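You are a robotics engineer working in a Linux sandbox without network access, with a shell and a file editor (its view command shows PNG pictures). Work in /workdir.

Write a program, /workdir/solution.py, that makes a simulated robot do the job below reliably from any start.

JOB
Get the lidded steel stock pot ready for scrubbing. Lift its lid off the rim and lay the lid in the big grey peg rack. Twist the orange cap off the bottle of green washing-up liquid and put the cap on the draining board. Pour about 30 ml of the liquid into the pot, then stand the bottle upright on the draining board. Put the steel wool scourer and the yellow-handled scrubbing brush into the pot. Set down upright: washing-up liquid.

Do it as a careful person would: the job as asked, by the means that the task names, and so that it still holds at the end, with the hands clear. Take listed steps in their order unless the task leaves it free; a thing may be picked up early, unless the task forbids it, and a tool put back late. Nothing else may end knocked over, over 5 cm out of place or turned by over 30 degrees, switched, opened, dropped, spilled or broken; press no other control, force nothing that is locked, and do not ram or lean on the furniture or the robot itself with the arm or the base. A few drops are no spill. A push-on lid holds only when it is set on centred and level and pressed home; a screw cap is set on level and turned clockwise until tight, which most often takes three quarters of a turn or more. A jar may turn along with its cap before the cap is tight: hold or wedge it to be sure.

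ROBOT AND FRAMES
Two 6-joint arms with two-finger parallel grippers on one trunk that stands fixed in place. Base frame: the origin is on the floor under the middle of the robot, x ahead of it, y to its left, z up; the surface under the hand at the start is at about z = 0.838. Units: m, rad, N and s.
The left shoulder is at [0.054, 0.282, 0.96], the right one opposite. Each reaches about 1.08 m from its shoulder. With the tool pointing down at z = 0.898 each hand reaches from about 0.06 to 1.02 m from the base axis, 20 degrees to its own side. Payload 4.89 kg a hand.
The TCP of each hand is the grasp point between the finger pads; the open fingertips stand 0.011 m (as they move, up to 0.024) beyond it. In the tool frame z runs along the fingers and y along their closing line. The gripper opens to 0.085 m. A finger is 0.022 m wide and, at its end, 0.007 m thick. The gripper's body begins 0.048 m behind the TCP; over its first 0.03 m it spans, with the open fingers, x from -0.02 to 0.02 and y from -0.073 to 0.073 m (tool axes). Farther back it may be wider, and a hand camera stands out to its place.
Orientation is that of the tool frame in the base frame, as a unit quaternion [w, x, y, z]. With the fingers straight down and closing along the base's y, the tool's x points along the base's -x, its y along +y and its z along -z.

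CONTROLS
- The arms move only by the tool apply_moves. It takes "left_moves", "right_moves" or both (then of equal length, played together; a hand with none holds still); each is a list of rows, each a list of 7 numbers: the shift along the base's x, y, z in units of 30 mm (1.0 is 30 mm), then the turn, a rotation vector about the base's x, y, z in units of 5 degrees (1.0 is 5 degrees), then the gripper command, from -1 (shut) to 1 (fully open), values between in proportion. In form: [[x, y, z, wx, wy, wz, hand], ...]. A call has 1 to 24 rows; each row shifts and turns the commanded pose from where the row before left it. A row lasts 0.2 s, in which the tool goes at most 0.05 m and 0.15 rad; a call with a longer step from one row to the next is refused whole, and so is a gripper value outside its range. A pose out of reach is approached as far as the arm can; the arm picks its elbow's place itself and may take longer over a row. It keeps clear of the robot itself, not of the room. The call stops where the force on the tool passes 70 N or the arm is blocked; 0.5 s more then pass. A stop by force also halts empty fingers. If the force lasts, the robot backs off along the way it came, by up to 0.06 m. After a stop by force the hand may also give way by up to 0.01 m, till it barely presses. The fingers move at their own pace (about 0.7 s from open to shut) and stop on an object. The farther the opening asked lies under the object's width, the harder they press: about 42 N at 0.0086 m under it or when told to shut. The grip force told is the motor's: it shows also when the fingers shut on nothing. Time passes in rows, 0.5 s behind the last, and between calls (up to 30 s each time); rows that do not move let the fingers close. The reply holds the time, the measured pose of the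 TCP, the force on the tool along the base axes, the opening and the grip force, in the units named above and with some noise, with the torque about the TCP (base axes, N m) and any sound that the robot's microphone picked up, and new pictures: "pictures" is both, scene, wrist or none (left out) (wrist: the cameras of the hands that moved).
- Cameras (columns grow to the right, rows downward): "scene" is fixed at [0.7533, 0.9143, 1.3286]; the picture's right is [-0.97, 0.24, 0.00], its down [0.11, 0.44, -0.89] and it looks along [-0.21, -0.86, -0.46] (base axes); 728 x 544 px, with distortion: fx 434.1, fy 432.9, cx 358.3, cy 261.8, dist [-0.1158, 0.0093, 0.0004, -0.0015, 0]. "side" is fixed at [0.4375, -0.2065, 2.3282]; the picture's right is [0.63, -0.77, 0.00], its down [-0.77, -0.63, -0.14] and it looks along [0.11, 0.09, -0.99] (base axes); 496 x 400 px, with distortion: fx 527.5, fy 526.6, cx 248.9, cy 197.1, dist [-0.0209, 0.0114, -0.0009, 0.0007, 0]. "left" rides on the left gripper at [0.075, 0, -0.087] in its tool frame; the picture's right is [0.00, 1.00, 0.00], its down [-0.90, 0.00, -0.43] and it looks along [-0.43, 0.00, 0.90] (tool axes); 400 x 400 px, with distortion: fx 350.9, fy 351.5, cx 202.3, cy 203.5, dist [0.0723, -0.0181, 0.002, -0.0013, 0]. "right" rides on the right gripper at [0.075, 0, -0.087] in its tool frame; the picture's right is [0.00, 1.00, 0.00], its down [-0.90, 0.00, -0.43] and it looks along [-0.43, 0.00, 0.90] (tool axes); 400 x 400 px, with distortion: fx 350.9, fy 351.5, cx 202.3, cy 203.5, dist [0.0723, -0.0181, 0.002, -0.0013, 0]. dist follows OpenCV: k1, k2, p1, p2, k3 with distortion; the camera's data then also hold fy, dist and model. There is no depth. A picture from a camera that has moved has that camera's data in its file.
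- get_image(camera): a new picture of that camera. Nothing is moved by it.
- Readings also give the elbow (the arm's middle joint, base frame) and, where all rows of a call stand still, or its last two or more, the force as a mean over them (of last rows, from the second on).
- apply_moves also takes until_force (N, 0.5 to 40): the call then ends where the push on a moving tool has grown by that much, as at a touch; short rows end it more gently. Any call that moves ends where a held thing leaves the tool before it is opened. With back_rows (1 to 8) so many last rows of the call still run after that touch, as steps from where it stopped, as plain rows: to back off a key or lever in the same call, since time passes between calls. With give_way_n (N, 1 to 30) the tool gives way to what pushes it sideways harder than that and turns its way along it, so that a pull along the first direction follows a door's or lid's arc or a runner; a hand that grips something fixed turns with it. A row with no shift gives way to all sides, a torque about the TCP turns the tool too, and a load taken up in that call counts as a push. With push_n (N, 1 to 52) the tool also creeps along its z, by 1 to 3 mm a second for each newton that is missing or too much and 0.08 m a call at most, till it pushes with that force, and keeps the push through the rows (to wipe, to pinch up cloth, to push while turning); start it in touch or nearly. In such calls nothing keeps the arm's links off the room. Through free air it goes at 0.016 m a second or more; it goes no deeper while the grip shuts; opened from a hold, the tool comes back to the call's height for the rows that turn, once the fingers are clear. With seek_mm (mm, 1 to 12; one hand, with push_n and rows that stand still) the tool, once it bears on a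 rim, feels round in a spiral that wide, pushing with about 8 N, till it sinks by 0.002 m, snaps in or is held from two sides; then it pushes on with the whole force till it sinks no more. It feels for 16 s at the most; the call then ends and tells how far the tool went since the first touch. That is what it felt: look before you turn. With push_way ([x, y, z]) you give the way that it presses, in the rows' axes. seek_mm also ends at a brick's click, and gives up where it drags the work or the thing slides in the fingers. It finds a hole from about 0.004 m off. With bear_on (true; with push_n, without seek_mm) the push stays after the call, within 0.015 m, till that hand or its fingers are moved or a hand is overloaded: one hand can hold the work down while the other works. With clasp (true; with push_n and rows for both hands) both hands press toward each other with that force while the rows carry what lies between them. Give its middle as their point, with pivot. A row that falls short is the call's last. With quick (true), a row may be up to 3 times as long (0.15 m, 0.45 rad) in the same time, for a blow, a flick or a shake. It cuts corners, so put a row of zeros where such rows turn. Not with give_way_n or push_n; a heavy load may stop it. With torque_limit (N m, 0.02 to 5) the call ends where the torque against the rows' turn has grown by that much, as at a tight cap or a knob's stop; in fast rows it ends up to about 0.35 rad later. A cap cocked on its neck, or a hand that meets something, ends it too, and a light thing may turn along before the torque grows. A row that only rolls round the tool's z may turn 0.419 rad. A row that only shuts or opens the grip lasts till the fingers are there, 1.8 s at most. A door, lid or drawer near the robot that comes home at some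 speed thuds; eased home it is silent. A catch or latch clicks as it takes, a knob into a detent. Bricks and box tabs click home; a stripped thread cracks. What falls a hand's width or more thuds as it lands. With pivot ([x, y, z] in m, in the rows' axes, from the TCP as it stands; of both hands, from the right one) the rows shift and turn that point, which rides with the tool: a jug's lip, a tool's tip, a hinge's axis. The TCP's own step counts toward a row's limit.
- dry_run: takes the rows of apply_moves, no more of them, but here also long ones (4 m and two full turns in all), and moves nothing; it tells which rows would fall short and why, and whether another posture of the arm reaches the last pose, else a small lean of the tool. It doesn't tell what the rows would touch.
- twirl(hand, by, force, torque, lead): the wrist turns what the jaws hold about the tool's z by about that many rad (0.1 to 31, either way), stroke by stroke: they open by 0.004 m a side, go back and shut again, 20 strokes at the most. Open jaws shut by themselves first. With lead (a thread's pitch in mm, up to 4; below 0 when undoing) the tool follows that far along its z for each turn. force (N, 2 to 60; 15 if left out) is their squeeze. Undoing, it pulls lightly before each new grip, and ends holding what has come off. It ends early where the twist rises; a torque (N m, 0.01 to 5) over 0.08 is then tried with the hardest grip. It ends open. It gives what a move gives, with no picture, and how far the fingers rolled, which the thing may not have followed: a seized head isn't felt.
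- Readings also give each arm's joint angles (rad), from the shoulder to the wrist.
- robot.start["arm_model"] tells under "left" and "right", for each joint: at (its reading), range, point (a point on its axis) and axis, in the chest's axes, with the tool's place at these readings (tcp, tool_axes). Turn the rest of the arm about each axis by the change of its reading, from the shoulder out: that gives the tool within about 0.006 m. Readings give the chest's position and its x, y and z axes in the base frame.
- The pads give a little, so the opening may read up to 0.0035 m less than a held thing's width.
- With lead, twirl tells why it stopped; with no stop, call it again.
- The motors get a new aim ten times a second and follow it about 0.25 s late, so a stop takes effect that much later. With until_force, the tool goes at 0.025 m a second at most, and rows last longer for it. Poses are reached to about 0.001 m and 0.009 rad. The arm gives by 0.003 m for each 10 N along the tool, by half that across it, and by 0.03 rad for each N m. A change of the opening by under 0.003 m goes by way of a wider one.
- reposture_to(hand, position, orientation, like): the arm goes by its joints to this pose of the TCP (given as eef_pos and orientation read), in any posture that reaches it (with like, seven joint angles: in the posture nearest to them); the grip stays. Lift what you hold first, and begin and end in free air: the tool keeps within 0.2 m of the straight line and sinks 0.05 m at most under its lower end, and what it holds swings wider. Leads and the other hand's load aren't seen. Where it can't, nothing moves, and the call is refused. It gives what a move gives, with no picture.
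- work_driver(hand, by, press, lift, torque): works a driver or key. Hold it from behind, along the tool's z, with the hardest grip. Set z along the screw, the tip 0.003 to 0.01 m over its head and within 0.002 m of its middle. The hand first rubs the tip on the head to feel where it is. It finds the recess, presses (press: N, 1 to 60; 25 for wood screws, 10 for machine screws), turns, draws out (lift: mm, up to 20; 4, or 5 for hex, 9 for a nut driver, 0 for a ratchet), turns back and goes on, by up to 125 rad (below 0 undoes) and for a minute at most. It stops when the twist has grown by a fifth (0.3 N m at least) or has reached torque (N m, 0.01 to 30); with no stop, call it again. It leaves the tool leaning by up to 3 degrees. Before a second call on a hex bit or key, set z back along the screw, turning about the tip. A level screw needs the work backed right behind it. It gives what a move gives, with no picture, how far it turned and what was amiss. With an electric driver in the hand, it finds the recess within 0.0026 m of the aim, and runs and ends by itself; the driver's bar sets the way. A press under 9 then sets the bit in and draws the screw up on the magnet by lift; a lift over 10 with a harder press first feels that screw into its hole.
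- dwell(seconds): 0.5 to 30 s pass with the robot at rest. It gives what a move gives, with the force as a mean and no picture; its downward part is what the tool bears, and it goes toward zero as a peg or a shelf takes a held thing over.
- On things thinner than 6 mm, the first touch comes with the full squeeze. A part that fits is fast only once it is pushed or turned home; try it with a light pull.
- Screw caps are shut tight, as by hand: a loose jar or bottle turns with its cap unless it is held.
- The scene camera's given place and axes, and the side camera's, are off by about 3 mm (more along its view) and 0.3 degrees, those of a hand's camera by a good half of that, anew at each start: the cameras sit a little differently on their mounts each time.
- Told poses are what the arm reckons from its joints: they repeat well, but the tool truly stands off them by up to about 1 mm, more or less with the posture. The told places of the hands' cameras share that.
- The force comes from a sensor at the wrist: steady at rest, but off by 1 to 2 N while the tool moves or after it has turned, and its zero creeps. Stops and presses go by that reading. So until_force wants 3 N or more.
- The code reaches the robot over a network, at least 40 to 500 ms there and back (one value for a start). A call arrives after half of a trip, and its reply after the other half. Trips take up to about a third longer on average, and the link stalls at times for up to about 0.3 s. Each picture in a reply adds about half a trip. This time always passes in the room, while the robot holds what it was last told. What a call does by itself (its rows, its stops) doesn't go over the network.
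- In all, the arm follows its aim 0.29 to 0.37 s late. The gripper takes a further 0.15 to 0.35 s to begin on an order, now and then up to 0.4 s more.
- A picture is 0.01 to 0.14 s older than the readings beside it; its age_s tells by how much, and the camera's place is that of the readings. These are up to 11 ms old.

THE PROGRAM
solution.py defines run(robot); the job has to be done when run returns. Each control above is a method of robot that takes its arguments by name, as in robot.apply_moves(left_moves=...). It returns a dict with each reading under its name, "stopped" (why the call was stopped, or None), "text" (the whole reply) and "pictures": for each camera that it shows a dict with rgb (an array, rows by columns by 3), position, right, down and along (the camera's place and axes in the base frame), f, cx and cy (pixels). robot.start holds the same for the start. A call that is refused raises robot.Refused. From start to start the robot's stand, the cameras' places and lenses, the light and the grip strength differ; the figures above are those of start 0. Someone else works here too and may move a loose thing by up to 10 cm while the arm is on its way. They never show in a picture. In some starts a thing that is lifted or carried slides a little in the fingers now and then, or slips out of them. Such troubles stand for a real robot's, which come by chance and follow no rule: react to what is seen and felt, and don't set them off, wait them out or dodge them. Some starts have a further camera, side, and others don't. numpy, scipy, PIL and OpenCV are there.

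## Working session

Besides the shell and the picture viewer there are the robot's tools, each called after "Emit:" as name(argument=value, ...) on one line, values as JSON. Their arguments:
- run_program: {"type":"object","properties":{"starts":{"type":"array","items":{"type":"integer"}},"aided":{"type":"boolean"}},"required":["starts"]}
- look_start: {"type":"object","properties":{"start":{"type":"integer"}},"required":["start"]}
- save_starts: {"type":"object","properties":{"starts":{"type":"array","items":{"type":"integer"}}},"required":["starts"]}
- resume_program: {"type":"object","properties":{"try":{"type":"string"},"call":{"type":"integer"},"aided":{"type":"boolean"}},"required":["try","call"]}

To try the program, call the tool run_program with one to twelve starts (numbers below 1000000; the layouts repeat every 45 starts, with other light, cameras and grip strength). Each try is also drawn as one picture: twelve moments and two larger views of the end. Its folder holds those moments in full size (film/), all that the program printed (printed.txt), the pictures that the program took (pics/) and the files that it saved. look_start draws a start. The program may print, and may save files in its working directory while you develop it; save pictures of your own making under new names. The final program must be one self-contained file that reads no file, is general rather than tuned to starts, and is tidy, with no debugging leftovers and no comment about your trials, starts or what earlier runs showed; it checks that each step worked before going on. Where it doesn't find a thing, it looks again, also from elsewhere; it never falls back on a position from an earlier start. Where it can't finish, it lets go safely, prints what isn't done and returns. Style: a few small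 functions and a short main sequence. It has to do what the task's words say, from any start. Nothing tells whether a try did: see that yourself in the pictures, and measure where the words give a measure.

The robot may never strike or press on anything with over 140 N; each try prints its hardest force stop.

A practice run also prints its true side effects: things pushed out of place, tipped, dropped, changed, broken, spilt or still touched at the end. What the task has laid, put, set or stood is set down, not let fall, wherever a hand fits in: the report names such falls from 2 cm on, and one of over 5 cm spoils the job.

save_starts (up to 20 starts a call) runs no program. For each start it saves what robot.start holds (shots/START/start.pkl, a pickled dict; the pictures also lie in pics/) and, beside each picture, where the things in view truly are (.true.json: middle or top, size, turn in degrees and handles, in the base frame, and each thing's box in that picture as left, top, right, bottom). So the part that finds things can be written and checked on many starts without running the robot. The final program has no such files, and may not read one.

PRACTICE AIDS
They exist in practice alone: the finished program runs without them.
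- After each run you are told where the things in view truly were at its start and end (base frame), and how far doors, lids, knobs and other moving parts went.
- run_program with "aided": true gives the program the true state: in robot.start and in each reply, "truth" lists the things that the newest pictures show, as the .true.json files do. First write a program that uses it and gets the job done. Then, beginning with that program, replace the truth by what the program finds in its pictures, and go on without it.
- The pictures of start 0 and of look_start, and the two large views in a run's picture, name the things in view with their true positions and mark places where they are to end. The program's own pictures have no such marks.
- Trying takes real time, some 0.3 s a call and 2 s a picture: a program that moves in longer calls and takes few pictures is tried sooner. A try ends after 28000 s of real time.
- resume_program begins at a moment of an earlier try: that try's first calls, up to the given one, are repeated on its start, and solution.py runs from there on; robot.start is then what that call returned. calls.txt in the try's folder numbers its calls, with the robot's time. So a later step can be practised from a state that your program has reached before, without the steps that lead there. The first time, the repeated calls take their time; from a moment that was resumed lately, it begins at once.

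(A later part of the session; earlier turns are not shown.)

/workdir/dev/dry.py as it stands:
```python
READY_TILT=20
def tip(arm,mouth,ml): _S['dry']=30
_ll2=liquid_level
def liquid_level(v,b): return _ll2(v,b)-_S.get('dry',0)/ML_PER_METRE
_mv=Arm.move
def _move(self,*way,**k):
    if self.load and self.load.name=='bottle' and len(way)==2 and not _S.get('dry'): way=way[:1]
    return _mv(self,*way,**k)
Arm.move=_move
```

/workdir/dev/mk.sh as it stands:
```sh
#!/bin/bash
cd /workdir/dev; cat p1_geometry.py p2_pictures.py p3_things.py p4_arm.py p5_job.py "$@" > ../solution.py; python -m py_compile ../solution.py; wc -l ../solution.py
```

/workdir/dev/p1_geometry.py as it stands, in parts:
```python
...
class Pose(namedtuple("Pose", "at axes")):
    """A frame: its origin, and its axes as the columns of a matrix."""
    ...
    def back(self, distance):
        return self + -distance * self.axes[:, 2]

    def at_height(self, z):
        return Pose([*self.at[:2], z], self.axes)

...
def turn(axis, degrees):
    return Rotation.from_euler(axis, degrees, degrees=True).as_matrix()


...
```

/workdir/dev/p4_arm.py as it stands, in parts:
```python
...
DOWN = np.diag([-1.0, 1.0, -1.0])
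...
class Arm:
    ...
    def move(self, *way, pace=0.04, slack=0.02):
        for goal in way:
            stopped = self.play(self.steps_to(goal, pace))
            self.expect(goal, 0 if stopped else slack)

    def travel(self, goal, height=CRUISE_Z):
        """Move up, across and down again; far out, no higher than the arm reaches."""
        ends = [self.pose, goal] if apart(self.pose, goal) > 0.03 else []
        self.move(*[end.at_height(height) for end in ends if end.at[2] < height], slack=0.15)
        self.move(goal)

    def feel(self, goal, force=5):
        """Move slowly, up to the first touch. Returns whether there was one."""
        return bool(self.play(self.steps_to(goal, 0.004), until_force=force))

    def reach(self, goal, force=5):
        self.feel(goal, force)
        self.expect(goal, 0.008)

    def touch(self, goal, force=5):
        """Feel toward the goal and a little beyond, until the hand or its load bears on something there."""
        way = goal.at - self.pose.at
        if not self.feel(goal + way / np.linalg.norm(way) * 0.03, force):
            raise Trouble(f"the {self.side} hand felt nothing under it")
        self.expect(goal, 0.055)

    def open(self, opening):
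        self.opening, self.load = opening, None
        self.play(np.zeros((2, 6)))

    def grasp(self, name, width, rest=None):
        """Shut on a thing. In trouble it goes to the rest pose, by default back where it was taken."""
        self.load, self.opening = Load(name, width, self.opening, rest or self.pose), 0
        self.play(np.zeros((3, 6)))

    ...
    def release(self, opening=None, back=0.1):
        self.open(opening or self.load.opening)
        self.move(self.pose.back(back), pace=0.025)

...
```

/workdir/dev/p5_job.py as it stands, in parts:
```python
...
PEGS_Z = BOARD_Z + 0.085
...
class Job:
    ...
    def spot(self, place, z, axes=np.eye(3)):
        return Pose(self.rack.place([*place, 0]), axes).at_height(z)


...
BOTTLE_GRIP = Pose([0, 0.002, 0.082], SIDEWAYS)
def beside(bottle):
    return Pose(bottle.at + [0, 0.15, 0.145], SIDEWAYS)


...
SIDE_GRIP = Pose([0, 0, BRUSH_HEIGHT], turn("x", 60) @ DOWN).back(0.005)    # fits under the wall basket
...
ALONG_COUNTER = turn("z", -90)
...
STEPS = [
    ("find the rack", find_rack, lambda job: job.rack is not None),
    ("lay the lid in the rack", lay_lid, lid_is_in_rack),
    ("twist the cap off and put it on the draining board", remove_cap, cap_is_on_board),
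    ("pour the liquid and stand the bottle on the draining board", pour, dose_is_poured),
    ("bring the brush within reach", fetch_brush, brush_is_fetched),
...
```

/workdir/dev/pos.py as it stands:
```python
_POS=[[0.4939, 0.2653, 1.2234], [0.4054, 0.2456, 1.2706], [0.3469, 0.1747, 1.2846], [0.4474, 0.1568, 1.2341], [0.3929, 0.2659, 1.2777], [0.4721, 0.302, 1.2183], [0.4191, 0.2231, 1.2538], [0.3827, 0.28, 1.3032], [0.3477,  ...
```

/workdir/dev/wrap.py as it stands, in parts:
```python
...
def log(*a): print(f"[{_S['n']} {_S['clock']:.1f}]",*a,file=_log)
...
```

```bash
cd /workdir/dev && cat > e11.py <<'E'

_LAST={}
_truth0=_truth
def _truth(r):
    for t in r.get('truth',[]): _LAST[t['name']]=t
    _truth0(r)
def T(n):
    t=_LAST[n];return Pose(t['centre'],turn('z',t['yaw']))
_CASE={3:((-.09,0,0),(.06,0,0)),4:((.07,-.02,15),(0,-.04,0)),5:((-.05,.025,-15),(-.08,-.03,15)),6:((0,-.028,25),(.03,.04,-15)),9:((.02,.02,-25),(.05,-.03,-15)),14:((-.025,-.01,8),(-.05,0,-25))}
def _disturb(job):
    c=_CASE[_N][0];left=job.left
    b=Pose(T('washing-up liquid').at).at_height(.84)
    left.travel(beside(b));left.move(b@BOTTLE_GRIP+[0,.07,0]);left.reach(b@BOTTLE_GRIP);left.grasp('b',.054)
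    left.move(left.pose+[0,0,.03]);g=Pose(b.at+[c[0],c[1],0],turn('z',c[2]))@BOTTLE_GRIP
    left.move(g+[0,0,.03]);left.touch(g);left.release(back=.08);left.move(beside(b));left.travel(left.home)
    log('BRUSH')
    c=_CASE[_N][1];right=job.right;b=(T('scrubbing brush')+[0,.0105,0]).at_height(PEGS_Z)
    lookout = job.spot((-0.08, -0.06), 1.17, turn("y", -30) @ ALONG_COUNTER @ DOWN)
    right.open(.045);right.move(lookout,(b@SIDE_GRIP).back(.125),(b@SIDE_GRIP).back(.05));right.reach(b@SIDE_GRIP);right.grasp('br',.024)
    g=Pose(b.at+[c[0],c[1],0],turn('z',c[2])@b.axes)@SIDE_GRIP
    right.move(right.pose+[0,0,.012],g+[0,0,.012],pace=.012);right.feel(g+[0,0,-.005],3);right.release(back=.12);right.move(lookout,right.home)
_run3=_run
def _run(robot):
    global _N
    _N=[i for i in range(20) if np.allclose(_POS[i],robot.start['left_eef_pos'],atol=3e-4)][0]
    STEPS[2:2]=[('d',_disturb,lambda j:True)]
    _run3(robot)
E
./mk.sh wrap.py pos.py dry.py e11.py
```

```text
895 ../solution.py
```

Emit:
run_program(starts=[3,4,5,6,9,14], aided=true)

```text
start 3: the program ran to its end; ended at 948 s after 427 calls; force stops 1, the hardest at 94 N; side effects: scrub brush was dropped, not set down; scrubbing brush was let fall 13 cm into its place; picture: runs/021_start3/film.png
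truly, at the start (base frame, m): stock pot lid middle [0.596, 0.313, 0.768], turned -90.0 degrees; grey peg rack top [0.634, -0.316, 0.852], turned -90.0 degrees; washing-up liquid middle [0.63, 0.01, 0.96], turned -90.0 degrees; stock pot middle [0.604, 0.317, 0.65], turned 0.0 degrees; draining board top [0.64, -0.25, 0.84], turned -90.0 degrees; steel wool scourer middle [0.8, 0.01, 0.854], turned 0.0 degrees; scrubbing brush middle [0.76, -0.417, 0.967], turned -90.0 degrees; lid middle [0.63, 0.01, 1.071], turned -90.0 degrees
truly, at the end (base frame, m): stock pot lid middle [0.606, -0.211, 0.955], turned -90.0 degrees; grey peg rack top [0.634, -0.316, 0.852], turned -90.0 degrees; washing-up liquid middle [0.628, 0.008, 0.96], turned -87.0 degrees; stock pot middle [0.604, 0.317, 0.65], turned 0.0 degrees; draining board top [0.64, -0.25, 0.84], turned -90.0 degrees; steel wool scourer middle [0.8, 0.01, 0.854], turned 0.0 degrees; scrubbing brush middle [0.733, -0.395, 0.881], turned -90.0 degrees; swing spout middle [0.927, 0.408, 1.15], turned to 0.0 degrees (shut 0.0, open 125.0)
truly, parts that move: swing spout turns from 0 (shut) to 125 (open) degrees: 0 at the start, 0 to 0 on the way, 0 at the end; dishwasher drain key slides from 0 (shut) to 2 (open) mm: -0 at the start, -0 to -0 on the way, -0 at the end; dishwasher cycle key slides from 0 (shut) to 2 (open) mm: -0 at the start, -0 to -0 on the way, -0 at the end; soap button slides from 0 (shut) to 12 (open) mm: -0 at the start, -0 to -0 on the way, -0 at the end; spout tap lever turns from 0 (shut) to 100 (open) degrees: 0 at the start, 0 to 0 on the way, 0 at the end; cold tap lever turns from 0 (shut) to 100 (open) degrees: 100 at the start, 100 to 100 on the way, 100 at the end; dishwasher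 power key slides from 0 (shut) to 2 (open) mm: -0 at the start, -0 to -0 on the way, -0 at the end; sink lamp switch turns from -5 (shut) to 5 (open) degrees: 5 at the start, 5 to 5 on the way, 5 at the end
Trouble: the right hand fell short: stopped in row 6 (right hand): the force on the tool passed its limit at 94 N (the readings are from after the stop); the commanded pose is now the measured one
The bottle's level shows 31 ml poured.
Trouble: the fallen brush is not to be seen
Trouble: the brush is not to be seen
Trouble: the brush is not in the fingers
Trouble: the brush is not to be seen
Trouble: the brush is not in the fingers
Trouble: the brush is not to be seen
Trouble: the brush is not in the fingers
Trouble: the brush is not to be seen
Trouble: the brush is not in the fingers
Trouble: the brush is not to be seen
Trouble: the brush is not in the fingers
Trouble: the brush is not to be seen
Not done: bring the brush within reach; put the scourer into the pot; put the brush into the pot

start 4: the program ran to its end; ended at 403 s after 209 calls; force stops 0; side effects: none; picture: runs/021_start4/film.png
truly, at the start (base frame, m): stock pot lid middle [0.596, 0.413, 0.768], turned -90.0 degrees; grey peg rack top [0.634, -0.216, 0.852], turned -90.0 degrees; washing-up liquid middle [0.63, 0.11, 0.96], turned -90.0 degrees; stock pot middle [0.604, 0.417, 0.65], turned 0.0 degrees; draining board top [0.64, -0.15, 0.84], turned -90.0 degrees; steel wool scourer middle [0.8, 0.11, 0.854], turned 0.0 degrees; scrubbing brush middle [0.76, -0.317, 0.967], turned -90.0 degrees; lid middle [0.63, 0.11, 1.071], turned -90.0 degrees
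truly, at the end (base frame, m): stock pot lid middle [0.613, -0.112, 0.955], turned -90.0 degrees; grey peg rack top [0.634, -0.216, 0.852], turned -90.0 degrees; washing-up liquid middle [0.634, 0.108, 0.96], turned -85.0 degrees; stock pot middle [0.604, 0.418, 0.65], turned 0.0 degrees; draining board top [0.64, -0.15, 0.84], turned -90.0 degrees; steel wool scourer middle [0.574, 0.386, 0.571], turned -68.0 degrees; stock pot top [0.609, 0.419, 0.559], turned 0.0 degrees; scrubbing brush middle [0.642, 0.417, 0.603], turned -69.0 degrees; lid middle [0.49, 0.107, 0.853], turned 99.0 degrees; swing spout middle [0.927, 0.508, 1.15], turned to 0.0 degrees (shut 0.0, open 125.0); spout tap lever middle [0.978, 0.609, 1.037], turned to 0.0 degrees (shut 0.0, open 100.0); cold tap lever middle [0.967, 0.617, 0.91], turned to 100.0 degrees (shut 0.0, open 100.0); soap button middle [0.966, 0.506, 1.203], slid to -0.0 (shut 0.0, open 0.012); worn yellow sponge middle [0.982, 0.226, 0.862]
truly, parts that move: swing spout turns from 0 (shut) to 125 (open) degrees: 0 at the start, 0 to 0 on the way, 0 at the end; soap button slides from 0 (shut) to 12 (open) mm: -0 at the start, -0 to -0 on the way, -0 at the end; spout tap lever turns from 0 (shut) to 100 (open) degrees: 0 at the start, 0 to 0 on the way, 0 at the end; cold tap lever turns from 0 (shut) to 100 (open) degrees: 100 at the start, 100 to 100 on the way, 100 at the end; sink lamp switch turns from -5 (shut) to 5 (open) degrees: 5 at the start, 5 to 5 on the way, 5 at the end
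Trouble: the right hand fell short: stopped in row 4 (right hand): the arm was blocked (forearm on something outside); the commanded pose is now the measured one
Trouble: the right hand fell short: stopped in row 4 (right hand): the arm was blocked; the commanded pose is now the measured one
The bottle's level shows 28 ml poured.
The pot is ready for scrubbing.

start 5: the program ran to its end; ended at 838 s after 393 calls; force stops 0; side effects: peg rack was pushed out of place; picture: runs/021_start5/film.png
truly, at the start (base frame, m): stock pot lid middle [0.596, 0.363, 0.768], turned -90.0 degrees; grey peg rack top [0.634, -0.266, 0.852], turned -90.0 degrees; washing-up liquid middle [0.63, 0.06, 0.96], turned -90.0 degrees; stock pot middle [0.604, 0.367, 0.65], turned 0.0 degrees; draining board top [0.64, -0.2, 0.84], turned -90.0 degrees; steel wool scourer middle [0.8, 0.06, 0.854], turned 0.0 degrees; scrubbing brush middle [0.76, -0.367, 0.967], turned -90.0 degrees; lid middle [0.63, 0.06, 1.071], turned -90.0 degrees
truly, at the end (base frame, m): stock pot lid middle [0.659, -0.181, 0.955], turned -90.0 degrees; grey peg rack top [0.685, -0.284, 0.852], turned -90.0 degrees; washing-up liquid middle [0.629, 0.057, 0.96], turned -96.0 degrees; stock pot middle [0.604, 0.367, 0.65], turned 0.0 degrees; draining board top [0.64, -0.2, 0.84], turned -90.0 degrees; steel wool scourer middle [0.8, 0.06, 0.854], turned 0.0 degrees; scrubbing brush middle [0.736, -0.38, 0.945], turned -114.0 degrees; swing spout middle [0.927, 0.458, 1.15], turned to 0.0 degrees (shut 0.0, open 125.0)
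truly, parts that move: swing spout turns from 0 (shut) to 125 (open) degrees: 0 at the start, 0 to 0 on the way, 0 at the end; soap button slides from 0 (shut) to 12 (open) mm: -0 at the start, -0 to -0 on the way, -0 at the end; spout tap lever turns from 0 (shut) to 100 (open) degrees: 0 at the start, 0 to 0 on the way, 0 at the end; cold tap lever turns from 0 (shut) to 100 (open) degrees: 100 at the start, 100 to 100 on the way, 100 at the end; sink lamp switch turns from -5 (shut) to 5 (open) degrees: 5 at the start, 5 to 5 on the way, 5 at the end
Trouble: the right hand fell short: stopped in row 5 (right hand): the arm was blocked; the commanded pose is now the measured one
The bottle's level shows 28 ml poured.
Trouble: the brush is not in the fingers
Trouble: the brush is not to be seen
Trouble: the brush is not in the fingers
Trouble: the brush is not to be seen
Trouble: the brush is not in the fingers
Trouble: the brush is not to be seen
Trouble: the brush is not in the fingers
Trouble: the brush is not to be seen
Trouble: the brush is not in the fingers
Trouble: the brush is not to be seen
Trouble: the brush is not in the fingers
Trouble: the brush is not to be seen
Not done: bring the brush within reach; put the scourer into the pot; put the brush into the pot

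start 6: the program ran to its end; ended at 747 s after 408 calls; force stops 0; side effects: scrub brush was dropped, not set down; scrubbing brush was let fall 13 cm into its place; picture: runs/021_start6/film.png
truly, at the start (base frame, m): stock pot lid middle [0.596, 0.313, 0.768], turned -90.0 degrees; grey peg rack top [0.634, -0.316, 0.852], turned -90.0 degrees; washing-up liquid middle [0.63, 0.01, 0.96], turned -90.0 degrees; stock pot middle [0.604, 0.317, 0.65], turned 0.0 degrees; draining board top [0.64, -0.25, 0.84], turned -90.0 degrees; steel wool scourer middle [0.8, 0.01, 0.854], turned 0.0 degrees; scrubbing brush middle [0.76, -0.417, 0.967], turned -90.0 degrees; lid middle [0.63, 0.01, 1.071], turned -90.0 degrees
truly, at the end (base frame, m): stock pot lid middle [0.628, -0.22, 0.955], turned -88.0 degrees; grey peg rack top [0.663, -0.324, 0.852], turned -88.0 degrees; washing-up liquid middle [0.632, -0.013, 0.96], turned -64.0 degrees; stock pot middle [0.604, 0.317, 0.65], turned 0.0 degrees; draining board top [0.64, -0.25, 0.84], turned -90.0 degrees; steel wool scourer middle [0.8, 0.01, 0.854], turned 0.0 degrees; scrubbing brush middle [0.618, -0.424, 0.915], turned -101.0 degrees; swing spout middle [0.927, 0.408, 1.15], turned to 0.0 degrees (shut 0.0, open 125.0)
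truly, parts that move: swing spout turns from 0 (shut) to 125 (open) degrees: 0 at the start, 0 to 0 on the way, 0 at the end; soap button slides from 0 (shut) to 12 (open) mm: -0 at the start, -0 to -0 on the way, -0 at the end; spout tap lever turns from 0 (shut) to 100 (open) degrees: 0 at the start, 0 to 0 on the way, 0 at the end; cold tap lever turns from 0 (shut) to 100 (open) degrees: 100 at the start, 100 to 100 on the way, 100 at the end; sink lamp switch turns from -5 (shut) to 5 (open) degrees: 5 at the start, 5 to 5 on the way, 5 at the end
The bottle's level shows 30 ml poured.
Trouble: the brush is not in the fingers
Trouble: the brush is not to be seen
Trouble: the brush is not in the fingers
Trouble: the brush is not to be seen
Trouble: the brush is not in the fingers
Trouble: the brush is not to be seen
Trouble: the brush is not in the fingers
Trouble: the brush is not to be seen
Trouble: the brush is not in the fingers
Trouble: the brush is not to be seen
Trouble: the brush is not in the fingers
Trouble: the brush is not to be seen
Not done: bring the brush within reach; put the scourer into the pot; put the brush into the pot

start 9: the program ran to its end; ended at 395 s after 209 calls; force stops 1, the hardest at 70 N; side effects: none; picture: runs/021_start9/film.png
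truly, at the start (base frame, m): stock pot lid middle [0.596, 0.313, 0.768], turned -90.0 degrees; grey peg rack top [0.634, -0.316, 0.852], turned -90.0 degrees; washing-up liquid middle [0.63, 0.01, 0.96], turned -90.0 degrees; stock pot middle [0.604, 0.317, 0.65], turned 0.0 degrees; draining board top [0.64, -0.25, 0.84], turned -90.0 degrees; steel wool scourer middle [0.8, 0.01, 0.854], turned 0.0 degrees; scrubbing brush middle [0.76, -0.417, 0.967], turned -90.0 degrees; lid middle [0.63, 0.01, 1.071], turned -90.0 degrees
truly, at the end (base frame, m): stock pot lid middle [0.609, -0.212, 0.955], turned -90.0 degrees; grey peg rack top [0.634, -0.316, 0.852], turned -90.0 degrees; washing-up liquid middle [0.631, -0.004, 0.96], turned -98.0 degrees; stock pot middle [0.604, 0.317, 0.65], turned 0.0 degrees; draining board top [0.64, -0.25, 0.84], turned -90.0 degrees; steel wool scourer middle [0.576, 0.286, 0.571], turned -68.0 degrees; stock pot top [0.609, 0.319, 0.559], turned 0.0 degrees; scrubbing brush middle [0.64, 0.321, 0.603], turned -67.0 degrees; lid middle [0.487, 0.006, 0.853], turned 68.0 degrees; swing spout middle [0.927, 0.408, 1.15], turned to 0.0 degrees (shut 0.0, open 125.0); spout tap lever middle [0.978, 0.509, 1.037], turned to 0.0 degrees (shut 0.0, open 100.0); cold tap lever middle [0.967, 0.517, 0.91], turned to 100.0 degrees (shut 0.0, open 100.0); soap button middle [0.966, 0.406, 1.203], slid to -0.0 (shut 0.0, open 0.012); worn yellow sponge middle [0.982, 0.126, 0.862]
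truly, parts that move: swing spout turns from 0 (shut) to 125 (open) degrees: 0 at the start, 0 to 0 on the way, 0 at the end; soap button slides from 0 (shut) to 12 (open) mm: -0 at the start, -0 to -0 on the way, -0 at the end; spout tap lever turns from 0 (shut) to 100 (open) degrees: 0 at the start, 0 to 0 on the way, 0 at the end; cold tap lever turns from 0 (shut) to 100 (open) degrees: 100 at the start, 100 to 100 on the way, 100 at the end; sink lamp switch turns from -5 (shut) to 5 (open) degrees: 5 at the start, 5 to 5 on the way, 5 at the end
Trouble: the right hand fell short: stopped in row 4 (right hand): the force on the tool passed its limit at 70 N (the readings are from after the stop); the commanded pose is now the measured one
The bottle's level shows 28 ml poured.
The pot is ready for scrubbing.

start 14: the program ran to its end; ended at 434 s after 208 calls; force stops 0; side effects: none; picture: runs/021_start14/film.png
truly, at the start (base frame, m): stock pot lid middle [0.596, 0.363, 0.768], turned -90.0 degrees; grey peg rack top [0.634, -0.266, 0.852], turned -90.0 degrees; washing-up liquid middle [0.63, 0.06, 0.96], turned -90.0 degrees; stock pot middle [0.604, 0.367, 0.65], turned 0.0 degrees; draining board top [0.64, -0.2, 0.84], turned -90.0 degrees; steel wool scourer middle [0.8, 0.06, 0.854], turned 0.0 degrees; scrubbing brush middle [0.76, -0.367, 0.967], turned -90.0 degrees; lid middle [0.63, 0.06, 1.071], turned -90.0 degrees
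truly, at the end (base frame, m): stock pot lid middle [0.606, -0.163, 0.955], turned -90.0 degrees; grey peg rack top [0.634, -0.266, 0.852], turned -90.0 degrees; washing-up liquid middle [0.626, 0.05, 0.96], turned -84.0 degrees; stock pot middle [0.604, 0.367, 0.65], turned 0.0 degrees; draining board top [0.64, -0.2, 0.84], turned -90.0 degrees; steel wool scourer middle [0.574, 0.333, 0.571], turned -67.0 degrees; stock pot top [0.609, 0.369, 0.559], turned 0.0 degrees; scrubbing brush middle [0.64, 0.364, 0.603], turned -67.0 degrees; lid middle [0.485, 0.055, 0.853], turned 97.0 degrees; swing spout middle [0.927, 0.458, 1.15], turned to 0.0 degrees (shut 0.0, open 125.0); soap button middle [0.966, 0.456, 1.203], slid to -0.0 (shut 0.0, open 0.012); spout tap lever middle [0.978, 0.559, 1.037], turned to 0.0 degrees (shut 0.0, open 100.0); cold tap lever middle [0.967, 0.567, 0.91], turned to 100.0 degrees (shut 0.0, open 100.0)
truly, parts that move: swing spout turns from 0 (shut) to 125 (open) degrees: 0 at the start, 0 to 0 on the way, 0 at the end; soap button slides from 0 (shut) to 12 (open) mm: -0 at the start, -0 to -0 on the way, -0 at the end; spout tap lever turns from 0 (shut) to 100 (open) degrees: 0 at the start, 0 to 0 on the way, 0 at the end; cold tap lever turns from 0 (shut) to 100 (open) degrees: 100 at the start, 100 to 100 on the way, 100 at the end; sink lamp switch turns from -5 (shut) to 5 (open) degrees: 5 at the start, 5 to 5 on the way, 5 at the end; soap dispenser lid turns from 0 (shut) to 80 (open) degrees: -0 at the start, -0 to -0 on the way, -0 at the end
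The bottle's level shows 31 ml poured.
The pot is ready for scrubbing.
```

```bash
cd /workdir; ls; ls dev runs | head -120; cat dev/mk.sh; cat dev/lg
```

```text
__pycache__
dev
pics
runs
shots
solution.py
start0
view
dev:
cal.py
common.py
drop.py
dry.py
e1.py
e10.py
e11.py
e2.py
e3.py
e4.py
e5.py
e6.py
e7.py
e8.py
e9.py
ed.py
k1.py
k2.py
k3.py
kin.py
lg
lib0.py
mk.sh
off.py
p1_geometry.py
p2_pictures.py
p3_things.py
p4_arm.py
p5_job.py
plan.py
pos.py
potpics.py
puddle.py
replay.py
sheet.py
slides.py
t1.py
t10.py
t11.py
t12.py
t13.py
t14.py
t15.py
t16.py
t17.py
t18.py
t19.py
t2.py
t20.py
t21.py
t22.py
t23.py
t24.py
t25.py
t3.py
t4.py
t5.py
t6.py
t7.py
t8.py
t9.py
wrap.py

runs:
002_start0
003_start0
004_start0
005_start0
006_start0
007_start0
008_start0
009_start1
009_start2
009_start3
009_start4
009_start5
009_start6
010_start1
010_start2
010_start3
010_start4
010_start5
010_start6
011_start1
011_start2
011_start3
012_start10
012_start11
012_start12
012_start13
012_start14
012_start15
012_start2
012_start7
012_start8
012_start9
013_start1
013_start10
013_start11
013_start12
013_start13
013_start2
013_start3
013_start8
013_start9
014_start0
014_start1
014_start12
014_start13
014_start3
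014_start4
014_start5
014_start6
014_start8
014_start9
015_start110
015_start111
015_start112
015_start113
#!/bin/bash
cd /workdir/dev; cat p1_geometry.py p2_pictures.py p3_things.py p4_arm.py p5_job.py "$@" > ../solution.py; python -m py_compile ../solution.py; wc -l ../solution.py
#!/bin/bash
# lg run from to
sed -n "/== $2/,/== $3/p" /workdir/runs/$1/log.txt | grep -v 'TRUE.*\(dish\|tap\|soap\|swing\|lamp\|sponge\|basket\|cutlery\)' | sed 's/stopped in row//; s/the force on the tool changed by as much as was asked.*/TOUCH/; s/; the commanded.*measured one//; s/ cpu .*//' | cut -c1-220
```

```bash
cd /workdir/dev; cat p1_geometry.py p2_pictures.py
```

```text
"""Get the stock pot ready for scrubbing: lid off, a dose of liquid in, scourer and brush in."""
from collections import namedtuple
from contextlib import contextmanager

import cv2
import numpy as np
from scipy import ndimage, optimize
from scipy.spatial.transform import Rotation


# ---------------------------------------------------------------- geometry

class Pose(namedtuple("Pose", "at axes")):
    """A frame: its origin, and its axes as the columns of a matrix."""

    def __new__(cls, at=(0, 0, 0), axes=np.eye(3)):
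        return super().__new__(cls, np.array(at, float), axes)

    def __matmul__(self, other):
        return Pose(self.place(other.at), self.axes @ other.axes)

    def __add__(self, shift):
        return Pose(self.at + shift, self.axes)

    def place(self, points):
        return np.asarray(points) @ self.axes.T + self.at

    def inverse(self):
        return Pose(-self.at @ self.axes, self.axes.T)

    def back(self, distance):
        return self + -distance * self.axes[:, 2]

    def at_height(self, z):
        return Pose([*self.at[:2], z], self.axes)

    @property
    def yaw(self):
        return np.degrees(np.arctan2(self.axes[1, 0], self.axes[0, 0]))

    @property
    def tilt(self):
        return np.degrees(np.arccos(np.clip(self.axes[2, 2], -1, 1)))


def turn(axis, degrees):
    return Rotation.from_euler(axis, degrees, degrees=True).as_matrix()


def apart(a, b):
    """The level distance between two poses."""
    return np.linalg.norm(a.at[:2] - b.at[:2])


def oval(half_x, half_y, z=0.0, count=48):
    angles = np.linspace(0, 2 * np.pi, count, endpoint=False)
    return np.stack([half_x * np.cos(angles), half_y * np.sin(angles), np.full(count, z)], 1)


def hoop(radius, z=0.0):
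    return oval(radius, radius, z)


def square(half, length):
    """Points on the middle stretch of each side of a square."""
    side = np.array([[half, t, 0] for t in np.linspace(-length / 2, length / 2, 24)])
    return np.vstack([side @ turn("z", degrees) for degrees in (0, 90, 180, 270)])


# ---------------------------------------------------------------- pictures

class View:
    """One picture with its camera; what the given finger boxes cover counts as unseen."""

    def __init__(self, camera, fingers=()):
        self.pose = Pose(camera["position"], np.array([camera[k] for k in ("right", "down", "along")]).T)
        self.focal = np.array([camera["f"], camera.get("fy", camera["f"])])
        self.centre = np.array([camera["cx"], camera["cy"]])
        self.lens = np.array(camera.get("dist", np.zeros(5)), float)
        self.rgb = white_balanced(camera["rgb"])
        self.seen = ~self.silhouette(fingers)
        self.cues = cues(self.rgb)

    def pixels(self, points):
        local = self.pose.inverse().place(points)
        x, y = np.moveaxis(np.clip(local[..., :2] / np.maximum(local[..., 2:], 1e-3), -1.5, 1.5), -1, 0)
        k1, k2, p1, p2, k3 = self.lens
        r2 = x * x + y * y
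        gain = 1 + r2 * (k1 + r2 * (k2 + r2 * k3)) + 2 * p1 * y + 2 * p2 * x
        return np.stack([x * gain + p2 * r2, y * gain + p1 * r2], -1) * self.focal + self.centre

    def on_level(self, pixels, z):
        """Where the rays through these pixels meet the level z."""
        bent = (np.reshape(pixels, (-1, 1, 2)) - self.centre) / self.focal
        flat = cv2.undistortPoints(bent, np.eye(3), self.lens)[:, 0]
        rays = np.c_[flat, np.ones(len(flat))] @ self.pose.axes.T
        return self.pose.at + rays * (z - self.pose.at[2]) / rays[:, 2:]

    def sample(self, cue, points):
        """A cue's values at these points in space; NaN where they are unseen."""
        where = np.moveaxis(self.pixels(points)[..., ::-1], -1, 0)
        return ndimage.map_coordinates(np.where(self.seen, self.cues[cue], np.nan), where, order=1, cval=np.nan)

    def silhouette(self, parts):
        """The pixels covered by convex parts, each given by its points."""
        canvas = np.zeros(self.rgb.shape[:2], np.uint8)
        for part in parts:
            hull = cv2.convexHull(np.round(self.pixels(part) * 16).astype(np.int32))
            cv2.fillConvexPoly(canvas, hull, 1, shift=4)
        return canvas > 0

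    def coloured(self, colour):
        hue, saturation, value = cv2.split(cv2.cvtColor(blurred(self.rgb, 1), cv2.COLOR_RGB2HSV))
        off_hue = np.abs((hue - colour.hue + 180) % 360 - 180)
        palest = colour.saturation * np.interp(value, [0.75, 0.95], [1, 0.45])     # glare bleaches colours
        return (off_hue < colour.spread) & (saturation > palest) & (value > colour.value) & self.seen


def blurred(image, sigma):
    return cv2.GaussianBlur(image, (0, 0), sigma)


def white_balanced(rgb):
    """The picture scaled to 0..1 so that the steel and tiles in it come out grey."""
    rgb = np.asarray(rgb, np.float32) / 255
    high, low = rgb.max(2), rgb.min(2)
    pale = rgb[(low > 0.8 * high) & (high > 0.25) & (high < 0.95)]
    return rgb / np.median(pale / pale.mean(1, keepdims=True), axis=0) if len(pale) > 2000 else rgb


def cues(rgb):
    """Maps of brightness, fine texture, tiny highlights and greenness that hardly change with the light."""
    shade = np.log(blurred(rgb.mean(2), 0.8) + 0.06)
    corners = np.sqrt(np.abs(cv2.cornerMinEigenVal(shade, 7)))
    strokes = (np.ones((1, 7)), np.ones((7, 1)), np.eye(5), np.eye(5)[::-1])
    specks = np.min([cv2.morphologyEx(shade, cv2.MORPH_TOPHAT, np.uint8(stroke)) for stroke in strokes], 0)
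    red, green, _ = cv2.split(np.log(blurred(rgb, 1.5) + 0.03))
    return {"shade": 6 * shade, "speckle": np.log(blurred(corners, 1) + 0.015),
            "glitter": np.log(blurred(specks, 4) + 0.008), "green": 15 * (green - red)}


def refine(score, pose, steps):
    """The best-scoring pose near this one. Steps are x, y, z in m and turns in degrees; 0 holds one fixed."""
    moves = np.diag(steps)[np.flatnonzero(steps)]

    def moved(amounts):
        change = amounts @ moves
        return Pose(pose.at + change[:3], turn("xyz", change[3:]) @ pose.axes)

    simplex = np.vstack([np.zeros(len(moves)), np.eye(len(moves))])
    best = optimize.minimize(lambda amounts: -score(moved(amounts)), simplex[0], method="Nelder-Mead",
                             options={"initial_simplex": simplex, "xatol": 0.03, "fatol": 1e-3, "maxfev": 400})
    return moved(best.x), -best.fun


def pattern_match(view, pattern, pose, shifts=np.zeros((1, 3))):
    """How well, from -1 to 1, the view shows a pattern at the pose moved by each of the shifts."""
    matches = []
    for cue, high, low in pattern:
        high, low = pose.place(high) + shifts[:, None], pose.place(low) + shifts[:, None]
        steps = view.sample(cue, high) - view.sample(cue, low)
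        matches.append(np.nansum(np.tanh(steps), 1) / np.maximum(np.isfinite(steps).sum(1), 0.6 * steps.shape[1]))
    return np.mean(matches, 0)


def fit_pattern(view, pattern, guess, reach, steps):
    """Search around the guess, on its level, for a pattern. Returns its refined pose and its match."""
    xs, ys = (np.arange(-r, r + 1e-6, 0.005) for r in np.broadcast_to(reach, 2))
    shifts = np.array([[x, y, 0] for x in xs for y in ys])
    start = guess + shifts[pattern_match(view, pattern, guess, shifts).argmax()]
    return refine(lambda pose: pattern_match(view, pattern, pose)[0], start, steps)


def fit_shape(view, mask, parts, guesses, steps):
    """Move a shape until its silhouette covers the mask best. Returns its pose and the overlap."""
    def overlap(pose):
        shape = view.silhouette([pose.place(part) for part in parts]) & view.seen
        return np.count_nonzero(shape & mask) / np.count_nonzero(shape | mask)

    rough, _ = best_of(refine(overlap, guess, steps) for guess in sorted(guesses, key=overlap)[-6:])
    return refine(overlap, rough, np.divide(steps, -2))


def best_of(fits):
    return max(fits, key=lambda fit: fit[1])
```

```bash
cd /workdir/dev; cat p3_things.py
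```

```text
# ---------------------------------------------------------------- the things and how they look

Colour = namedtuple("Colour", "hue spread saturation value")


class Patterned(namedtuple("Patterned", "name pattern least steps turns", defaults=[[(0, 0, 0)]])):
    """A thing known by contrasts: each is a cue, points where it is high and points where it is low."""

    def find(self, view, near, reach):
        guesses = [near @ Pose(axes=turn("xyz", angles)) for angles in self.turns]
        pose, match = best_of(fit_pattern(view, self.pattern, guess, reach, self.steps) for guess in guesses)
        return pose if match > self.least else None


class Coloured(namedtuple("Coloured", "name colour parts least steps turns", defaults=[[(0, 0, 0)]])):
    """A thing known by its colour and by its shape, which is made of convex parts."""

    def find(self, view, near, reach):
        blobs = ndimage.label(view.coloured(self.colour))[0]
        areas = np.bincount(blobs[blobs > 0])
        offset = np.vstack(self.parts).mean(0)
        middle = near @ Pose(offset)
        for label in sorted(np.flatnonzero(areas > 100), key=lambda label: -areas[label]):
            mask = blobs == label
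            blob = Pose(view.on_level(np.argwhere(mask).mean(0)[::-1], middle.at[2])[0], near.axes)
            if apart(blob, middle) < reach:
                guesses = [blob @ Pose(axes=turn("xyz", angles)) @ Pose(-offset) for angles in self.turns]
                pose, overlap = fit_shape(view, mask, self.parts, [near, *guesses], self.steps)
                if overlap > self.least:
                    return pose
        return None


def bottle_flanks(low, high, margin):
    """Points just beside the bottle's outline as its narrow side shows it."""
    heights = np.linspace(low, high, 24)
    half = np.interp(heights, [0.153, 0.2], [0.028, 0.011]) + margin
    return np.vstack([np.c_[side * half, 0 * heights, heights] for side in (-1, 1)])


def brush_parts(handle):
    """The brush's back and loop handle, given the pose of the handle's middle; the nose points along x."""
    outline = [(-0.071, 0.018), (-0.063, 0.026), (0.056, 0.027), (0.079, 0.017), (0.0915, 0.004)]
    back = np.array([[x, side * y, z] for x, y in outline for side in (-1, 1) for z in (-0.048, -0.04)])
    bend = [(0.057, -0.04, 0), (0.055, -0.012, 15), (0.052, -0.003, 50), (0.042, 0, 90)]
    rings = [oval(0.01, 0.012, 0, 10) @ turn("y", end * angle).T + [-end * x, 0, z]
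             for end in (1, -1) for x, z, angle in bend[::end]]
    return [handle.place(part) for part in (back, *map(np.vstack, zip(rings, rings[1:])))]


POT_DEPTH = 0.186
BRUSH_HEIGHT = 0.075    # from the bristles' ends to the middle of the handle
CAP_HEIGHT = 0.231      # from the bottle's foot to the middle of its cap
MOUTH_HEIGHT = 0.241
SCOURER_HEIGHT = 0.017  # from its underside to where it is widest
ML_PER_METRE = 3570     # what the bottle holds per height of liquid

RACK = Patterned("rack", [("speckle", square(0.21, 0.4), square(0.275, 0.4)),
                          ("shade", square(0.243, 0.45), square(0.251, 0.45)),
                          ("shade", square(0.241, 0.45), square(0.233, 0.45))], 0.45, [0.003, 0.003, 0, 0, 0, 1])
KNOB = Patterned("lid's knob", [("speckle", hoop(0.016, -0.008), hoop(radius, -0.008)) for radius in (0.026, 0.06)],
                 0.55, [0.003, 0.003, 0, 0, 0, 0])
LID = Patterned("lid", [*KNOB.pattern,
                        ("speckle", hoop(0.016, -0.008), hoop(0.1, -0.045)),
                        ("shade", hoop(0.1205, -0.054), hoop(0.1245, -0.054)),
                        ("speckle", hoop(0.127, -0.054), hoop(0.112, -0.054))], 0.45, KNOB.steps)
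POT_RIM = Patterned("pot's rim", [("shade", hoop(0.12), hoop(0.124)),
                                  ("shade", hoop(0.117), hoop(0.13)),
                                  ("shade", hoop(0.1185), hoop(0.112))], 0.38, [0.003, 0.003, 0, 0, 0, 0])
POT = Patterned("open pot", [*POT_RIM.pattern, ("shade", hoop(0.109, -POT_DEPTH), hoop(0.115, -POT_DEPTH))],
                0.5, [0.003, 0.003, 0.005, 2, 2, 0], [(0, 0, 0), (3, 0, 0), (-3, 0, 0), (0, 3, 0), (0, -3, 0)])
BOTTLE = Patterned("bottle", [("green", bottle_flanks(0.125, 0.2, -0.0015), bottle_flanks(0.125, 0.2, 0.0015)),
                              ("green", bottle_flanks(0.125, 0.2, -0.005), bottle_flanks(0.125, 0.2, 0.005)),
                              ("green", bottle_flanks(0.03, 0.1, -0.012), bottle_flanks(0.03, 0.1, 0.005))],
                   0.5, [0.003, 0.005, 0, 0, 0, 0])
SCOURER = Patterned("scourer", [("glitter", oval(0.047, 0.025), oval(0.068, 0.045)),
                                ("glitter", oval(0.03, 0.015), oval(0.075, 0.052)),
                                ("shade", oval(0.068, 0.045), oval(0.044, 0.023))],
                    0.52, [0.003, 0.003, 0, 0, 0, 10], [(0, 0, yaw) for yaw in range(-90, 90, 30)])
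WET_SCOURER = SCOURER._replace(pattern=SCOURER.pattern[:2], least=0.4)
CAP = Coloured("cap", Colour(20, 14, 0.5, 0.2), [np.vstack([hoop(0.0165, -0.013), hoop(0.0165, 0.013)])],
               0.6, [0.002, 0.002, 0, 0, 0, 0])
BRUSH = Coloured("brush", Colour(56, 20, 0.35, 0.12), brush_parts(Pose([0, 0, BRUSH_HEIGHT])),
                 0.78, [0.004, 0.004, 0, 0, 0, 8], [(0, 0, yaw) for yaw in (-40, 0, 40)])
HELD_BRUSH = BRUSH._replace(parts=brush_parts(Pose()), steps=[0.004, 0.004, 0.004, 8, 8, 8], turns=[])
FALLEN_BRUSH = BRUSH._replace(name="fallen brush", parts=brush_parts(Pose([0, 0.03, 0.02], turn("x", -95))),
                              least=0.55, turns=[(0, 0, yaw) for yaw in range(0, 360, 30)])
ANY_BRUSH = BRUSH._replace(least=0.35)
```

```bash
cd /workdir/dev; cat p4_arm.py
```

```text
# ---------------------------------------------------------------- the arms

WIDE_OPEN = 0.085
CRUISE_Z = 1.13         # an empty hand passes over everything on the counter
CARRY_Z = 1.2           # and so does a load
DOWN = np.diag([-1.0, 1.0, -1.0])
PEERING = turn("y", 15) @ DOWN                      # the hand's camera looks down
SIDEWAYS = turn("x", -70) @ turn("z", -90) @ DOWN   # nearly level, from the sink toward the rack

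Load = namedtuple("Load", "name width opening rest")


class Trouble(Exception):
    """Something did not go as planned."""


class Arm:
    def __init__(self, robot, side, home):
        self.robot, self.side, self.home = robot, side, home
        self.reply, self.opening, self.load = robot.start, WIDE_OPEN, None

    def reading(self, name):
        return self.reply[f"{self.side}_{name}"]

    @property
    def pose(self):
        return Pose(self.reading("eef_pos"), Rotation.from_quat(np.roll(self.reading("orientation"), -1)).as_matrix())

    def holding(self):
        return self.load is not None and 0.6 < self.reading("finger_gap") / self.load.width < 1.2

    def look(self):
        gap = self.reading("finger_gap")
        tip = 0.026 - 0.15 * gap
        profile = [(-0.002, tip), (0.012, tip), (0.04, -0.03), (-0.008, -0.03)]
        fingers = [self.pose.place([[x, side * (gap / 2 + y), z] for x in (-0.013, 0.013) for y, z in profile])
                   for side in (-1, 1)]
        return View(self.robot.get_image(camera=self.side)["pictures"][self.side], fingers)

    def play(self, steps, **options):
        """Play steps of shift (m) and turn (degrees). Returns why the robot stopped early, or None."""
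        units, grip = np.repeat([0.03, 5], 3), 2 * self.opening / WIDE_OPEN - 1
        rows = [[*(step / units).tolist(), grip] for step in steps]
        for first in range(0, len(rows), 24):
            self.reply = self.robot.apply_moves(**{f"{self.side}_moves": rows[first:first + 24]}, **options)
            if self.reply["stopped"]:
                break
        if self.load and not self.holding():
            raise Trouble(f"the {self.load.name} is not in the fingers")
        return self.reply["stopped"]

    def steps_to(self, goal, pace):
        shift = goal.at - self.pose.at
        spin = Rotation.from_matrix(goal.axes @ self.pose.axes.T).as_rotvec(degrees=True)
        count = int(max(np.linalg.norm(shift) / pace, np.linalg.norm(spin) / 8)) + 1
        return [np.r_[shift, spin] / count] * count

    def expect(self, goal, slack):
        if np.linalg.norm(goal.at - self.pose.at) > slack:
            raise Trouble(f"the {self.side} hand fell short: {self.reply['stopped'] or 'out of reach'}")

    def move(self, *way, pace=0.04, slack=0.02):
        for goal in way:
            stopped = self.play(self.steps_to(goal, pace))
            self.expect(goal, 0 if stopped else slack)

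    def travel(self, goal, height=CRUISE_Z):
        """Move up, across and down again; far out, no higher than the arm reaches."""
        ends = [self.pose, goal] if apart(self.pose, goal) > 0.03 else []
        self.move(*[end.at_height(height) for end in ends if end.at[2] < height], slack=0.15)
        self.move(goal)

    def feel(self, goal, force=5):
        """Move slowly, up to the first touch. Returns whether there was one."""
        return bool(self.play(self.steps_to(goal, 0.004), until_force=force))

    def reach(self, goal, force=5):
        self.feel(goal, force)
        self.expect(goal, 0.008)

    def touch(self, goal, force=5):
        """Feel toward the goal and a little beyond, until the hand or its load bears on something there."""
        way = goal.at - self.pose.at
        if not self.feel(goal + way / np.linalg.norm(way) * 0.03, force):
            raise Trouble(f"the {self.side} hand felt nothing under it")
        self.expect(goal, 0.055)

    def open(self, opening):
        self.opening, self.load = opening, None
        self.play(np.zeros((2, 6)))

    def grasp(self, name, width, rest=None):
        """Shut on a thing. In trouble it goes to the rest pose, by default back where it was taken."""
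        self.load, self.opening = Load(name, width, self.opening, rest or self.pose), 0
        self.play(np.zeros((3, 6)))

    def lift(self, height):
        gap = self.reading("finger_gap")
        self.move(self.pose + [0, 0, height], pace=0.015)
        if abs(self.reading("finger_gap") - gap) > 0.0012:
            raise Trouble(f"the {self.load.name} has slid in the fingers")

    def release(self, opening=None, back=0.1):
        self.open(opening or self.load.opening)
        self.move(self.pose.back(back), pace=0.025)

    def put_down(self, goal, height):
        self.travel(goal + [0, 0, 0.06], height)
        self.touch(goal)

    def withdraw(self):
        """Set down what is still held, let go and move clear."""
        self.reply = self.robot.dwell(seconds=1)
        if self.holding() and np.linalg.norm(self.pose.at - self.load.rest.at) > 0.003:
            with tolerating(self.robot):
                self.put_down(self.load.rest, CARRY_Z)
        if self.load:
            self.open(self.load.opening)
        if self.pose.at[2] < CRUISE_Z:
            self.feel(self.pose.back(0.09), 15)
        self.travel(self.home)


@contextmanager
def tolerating(robot):
    try:
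        yield
    except (Trouble, robot.Refused) as trouble:
        print(f"Trouble: {trouble}")
```

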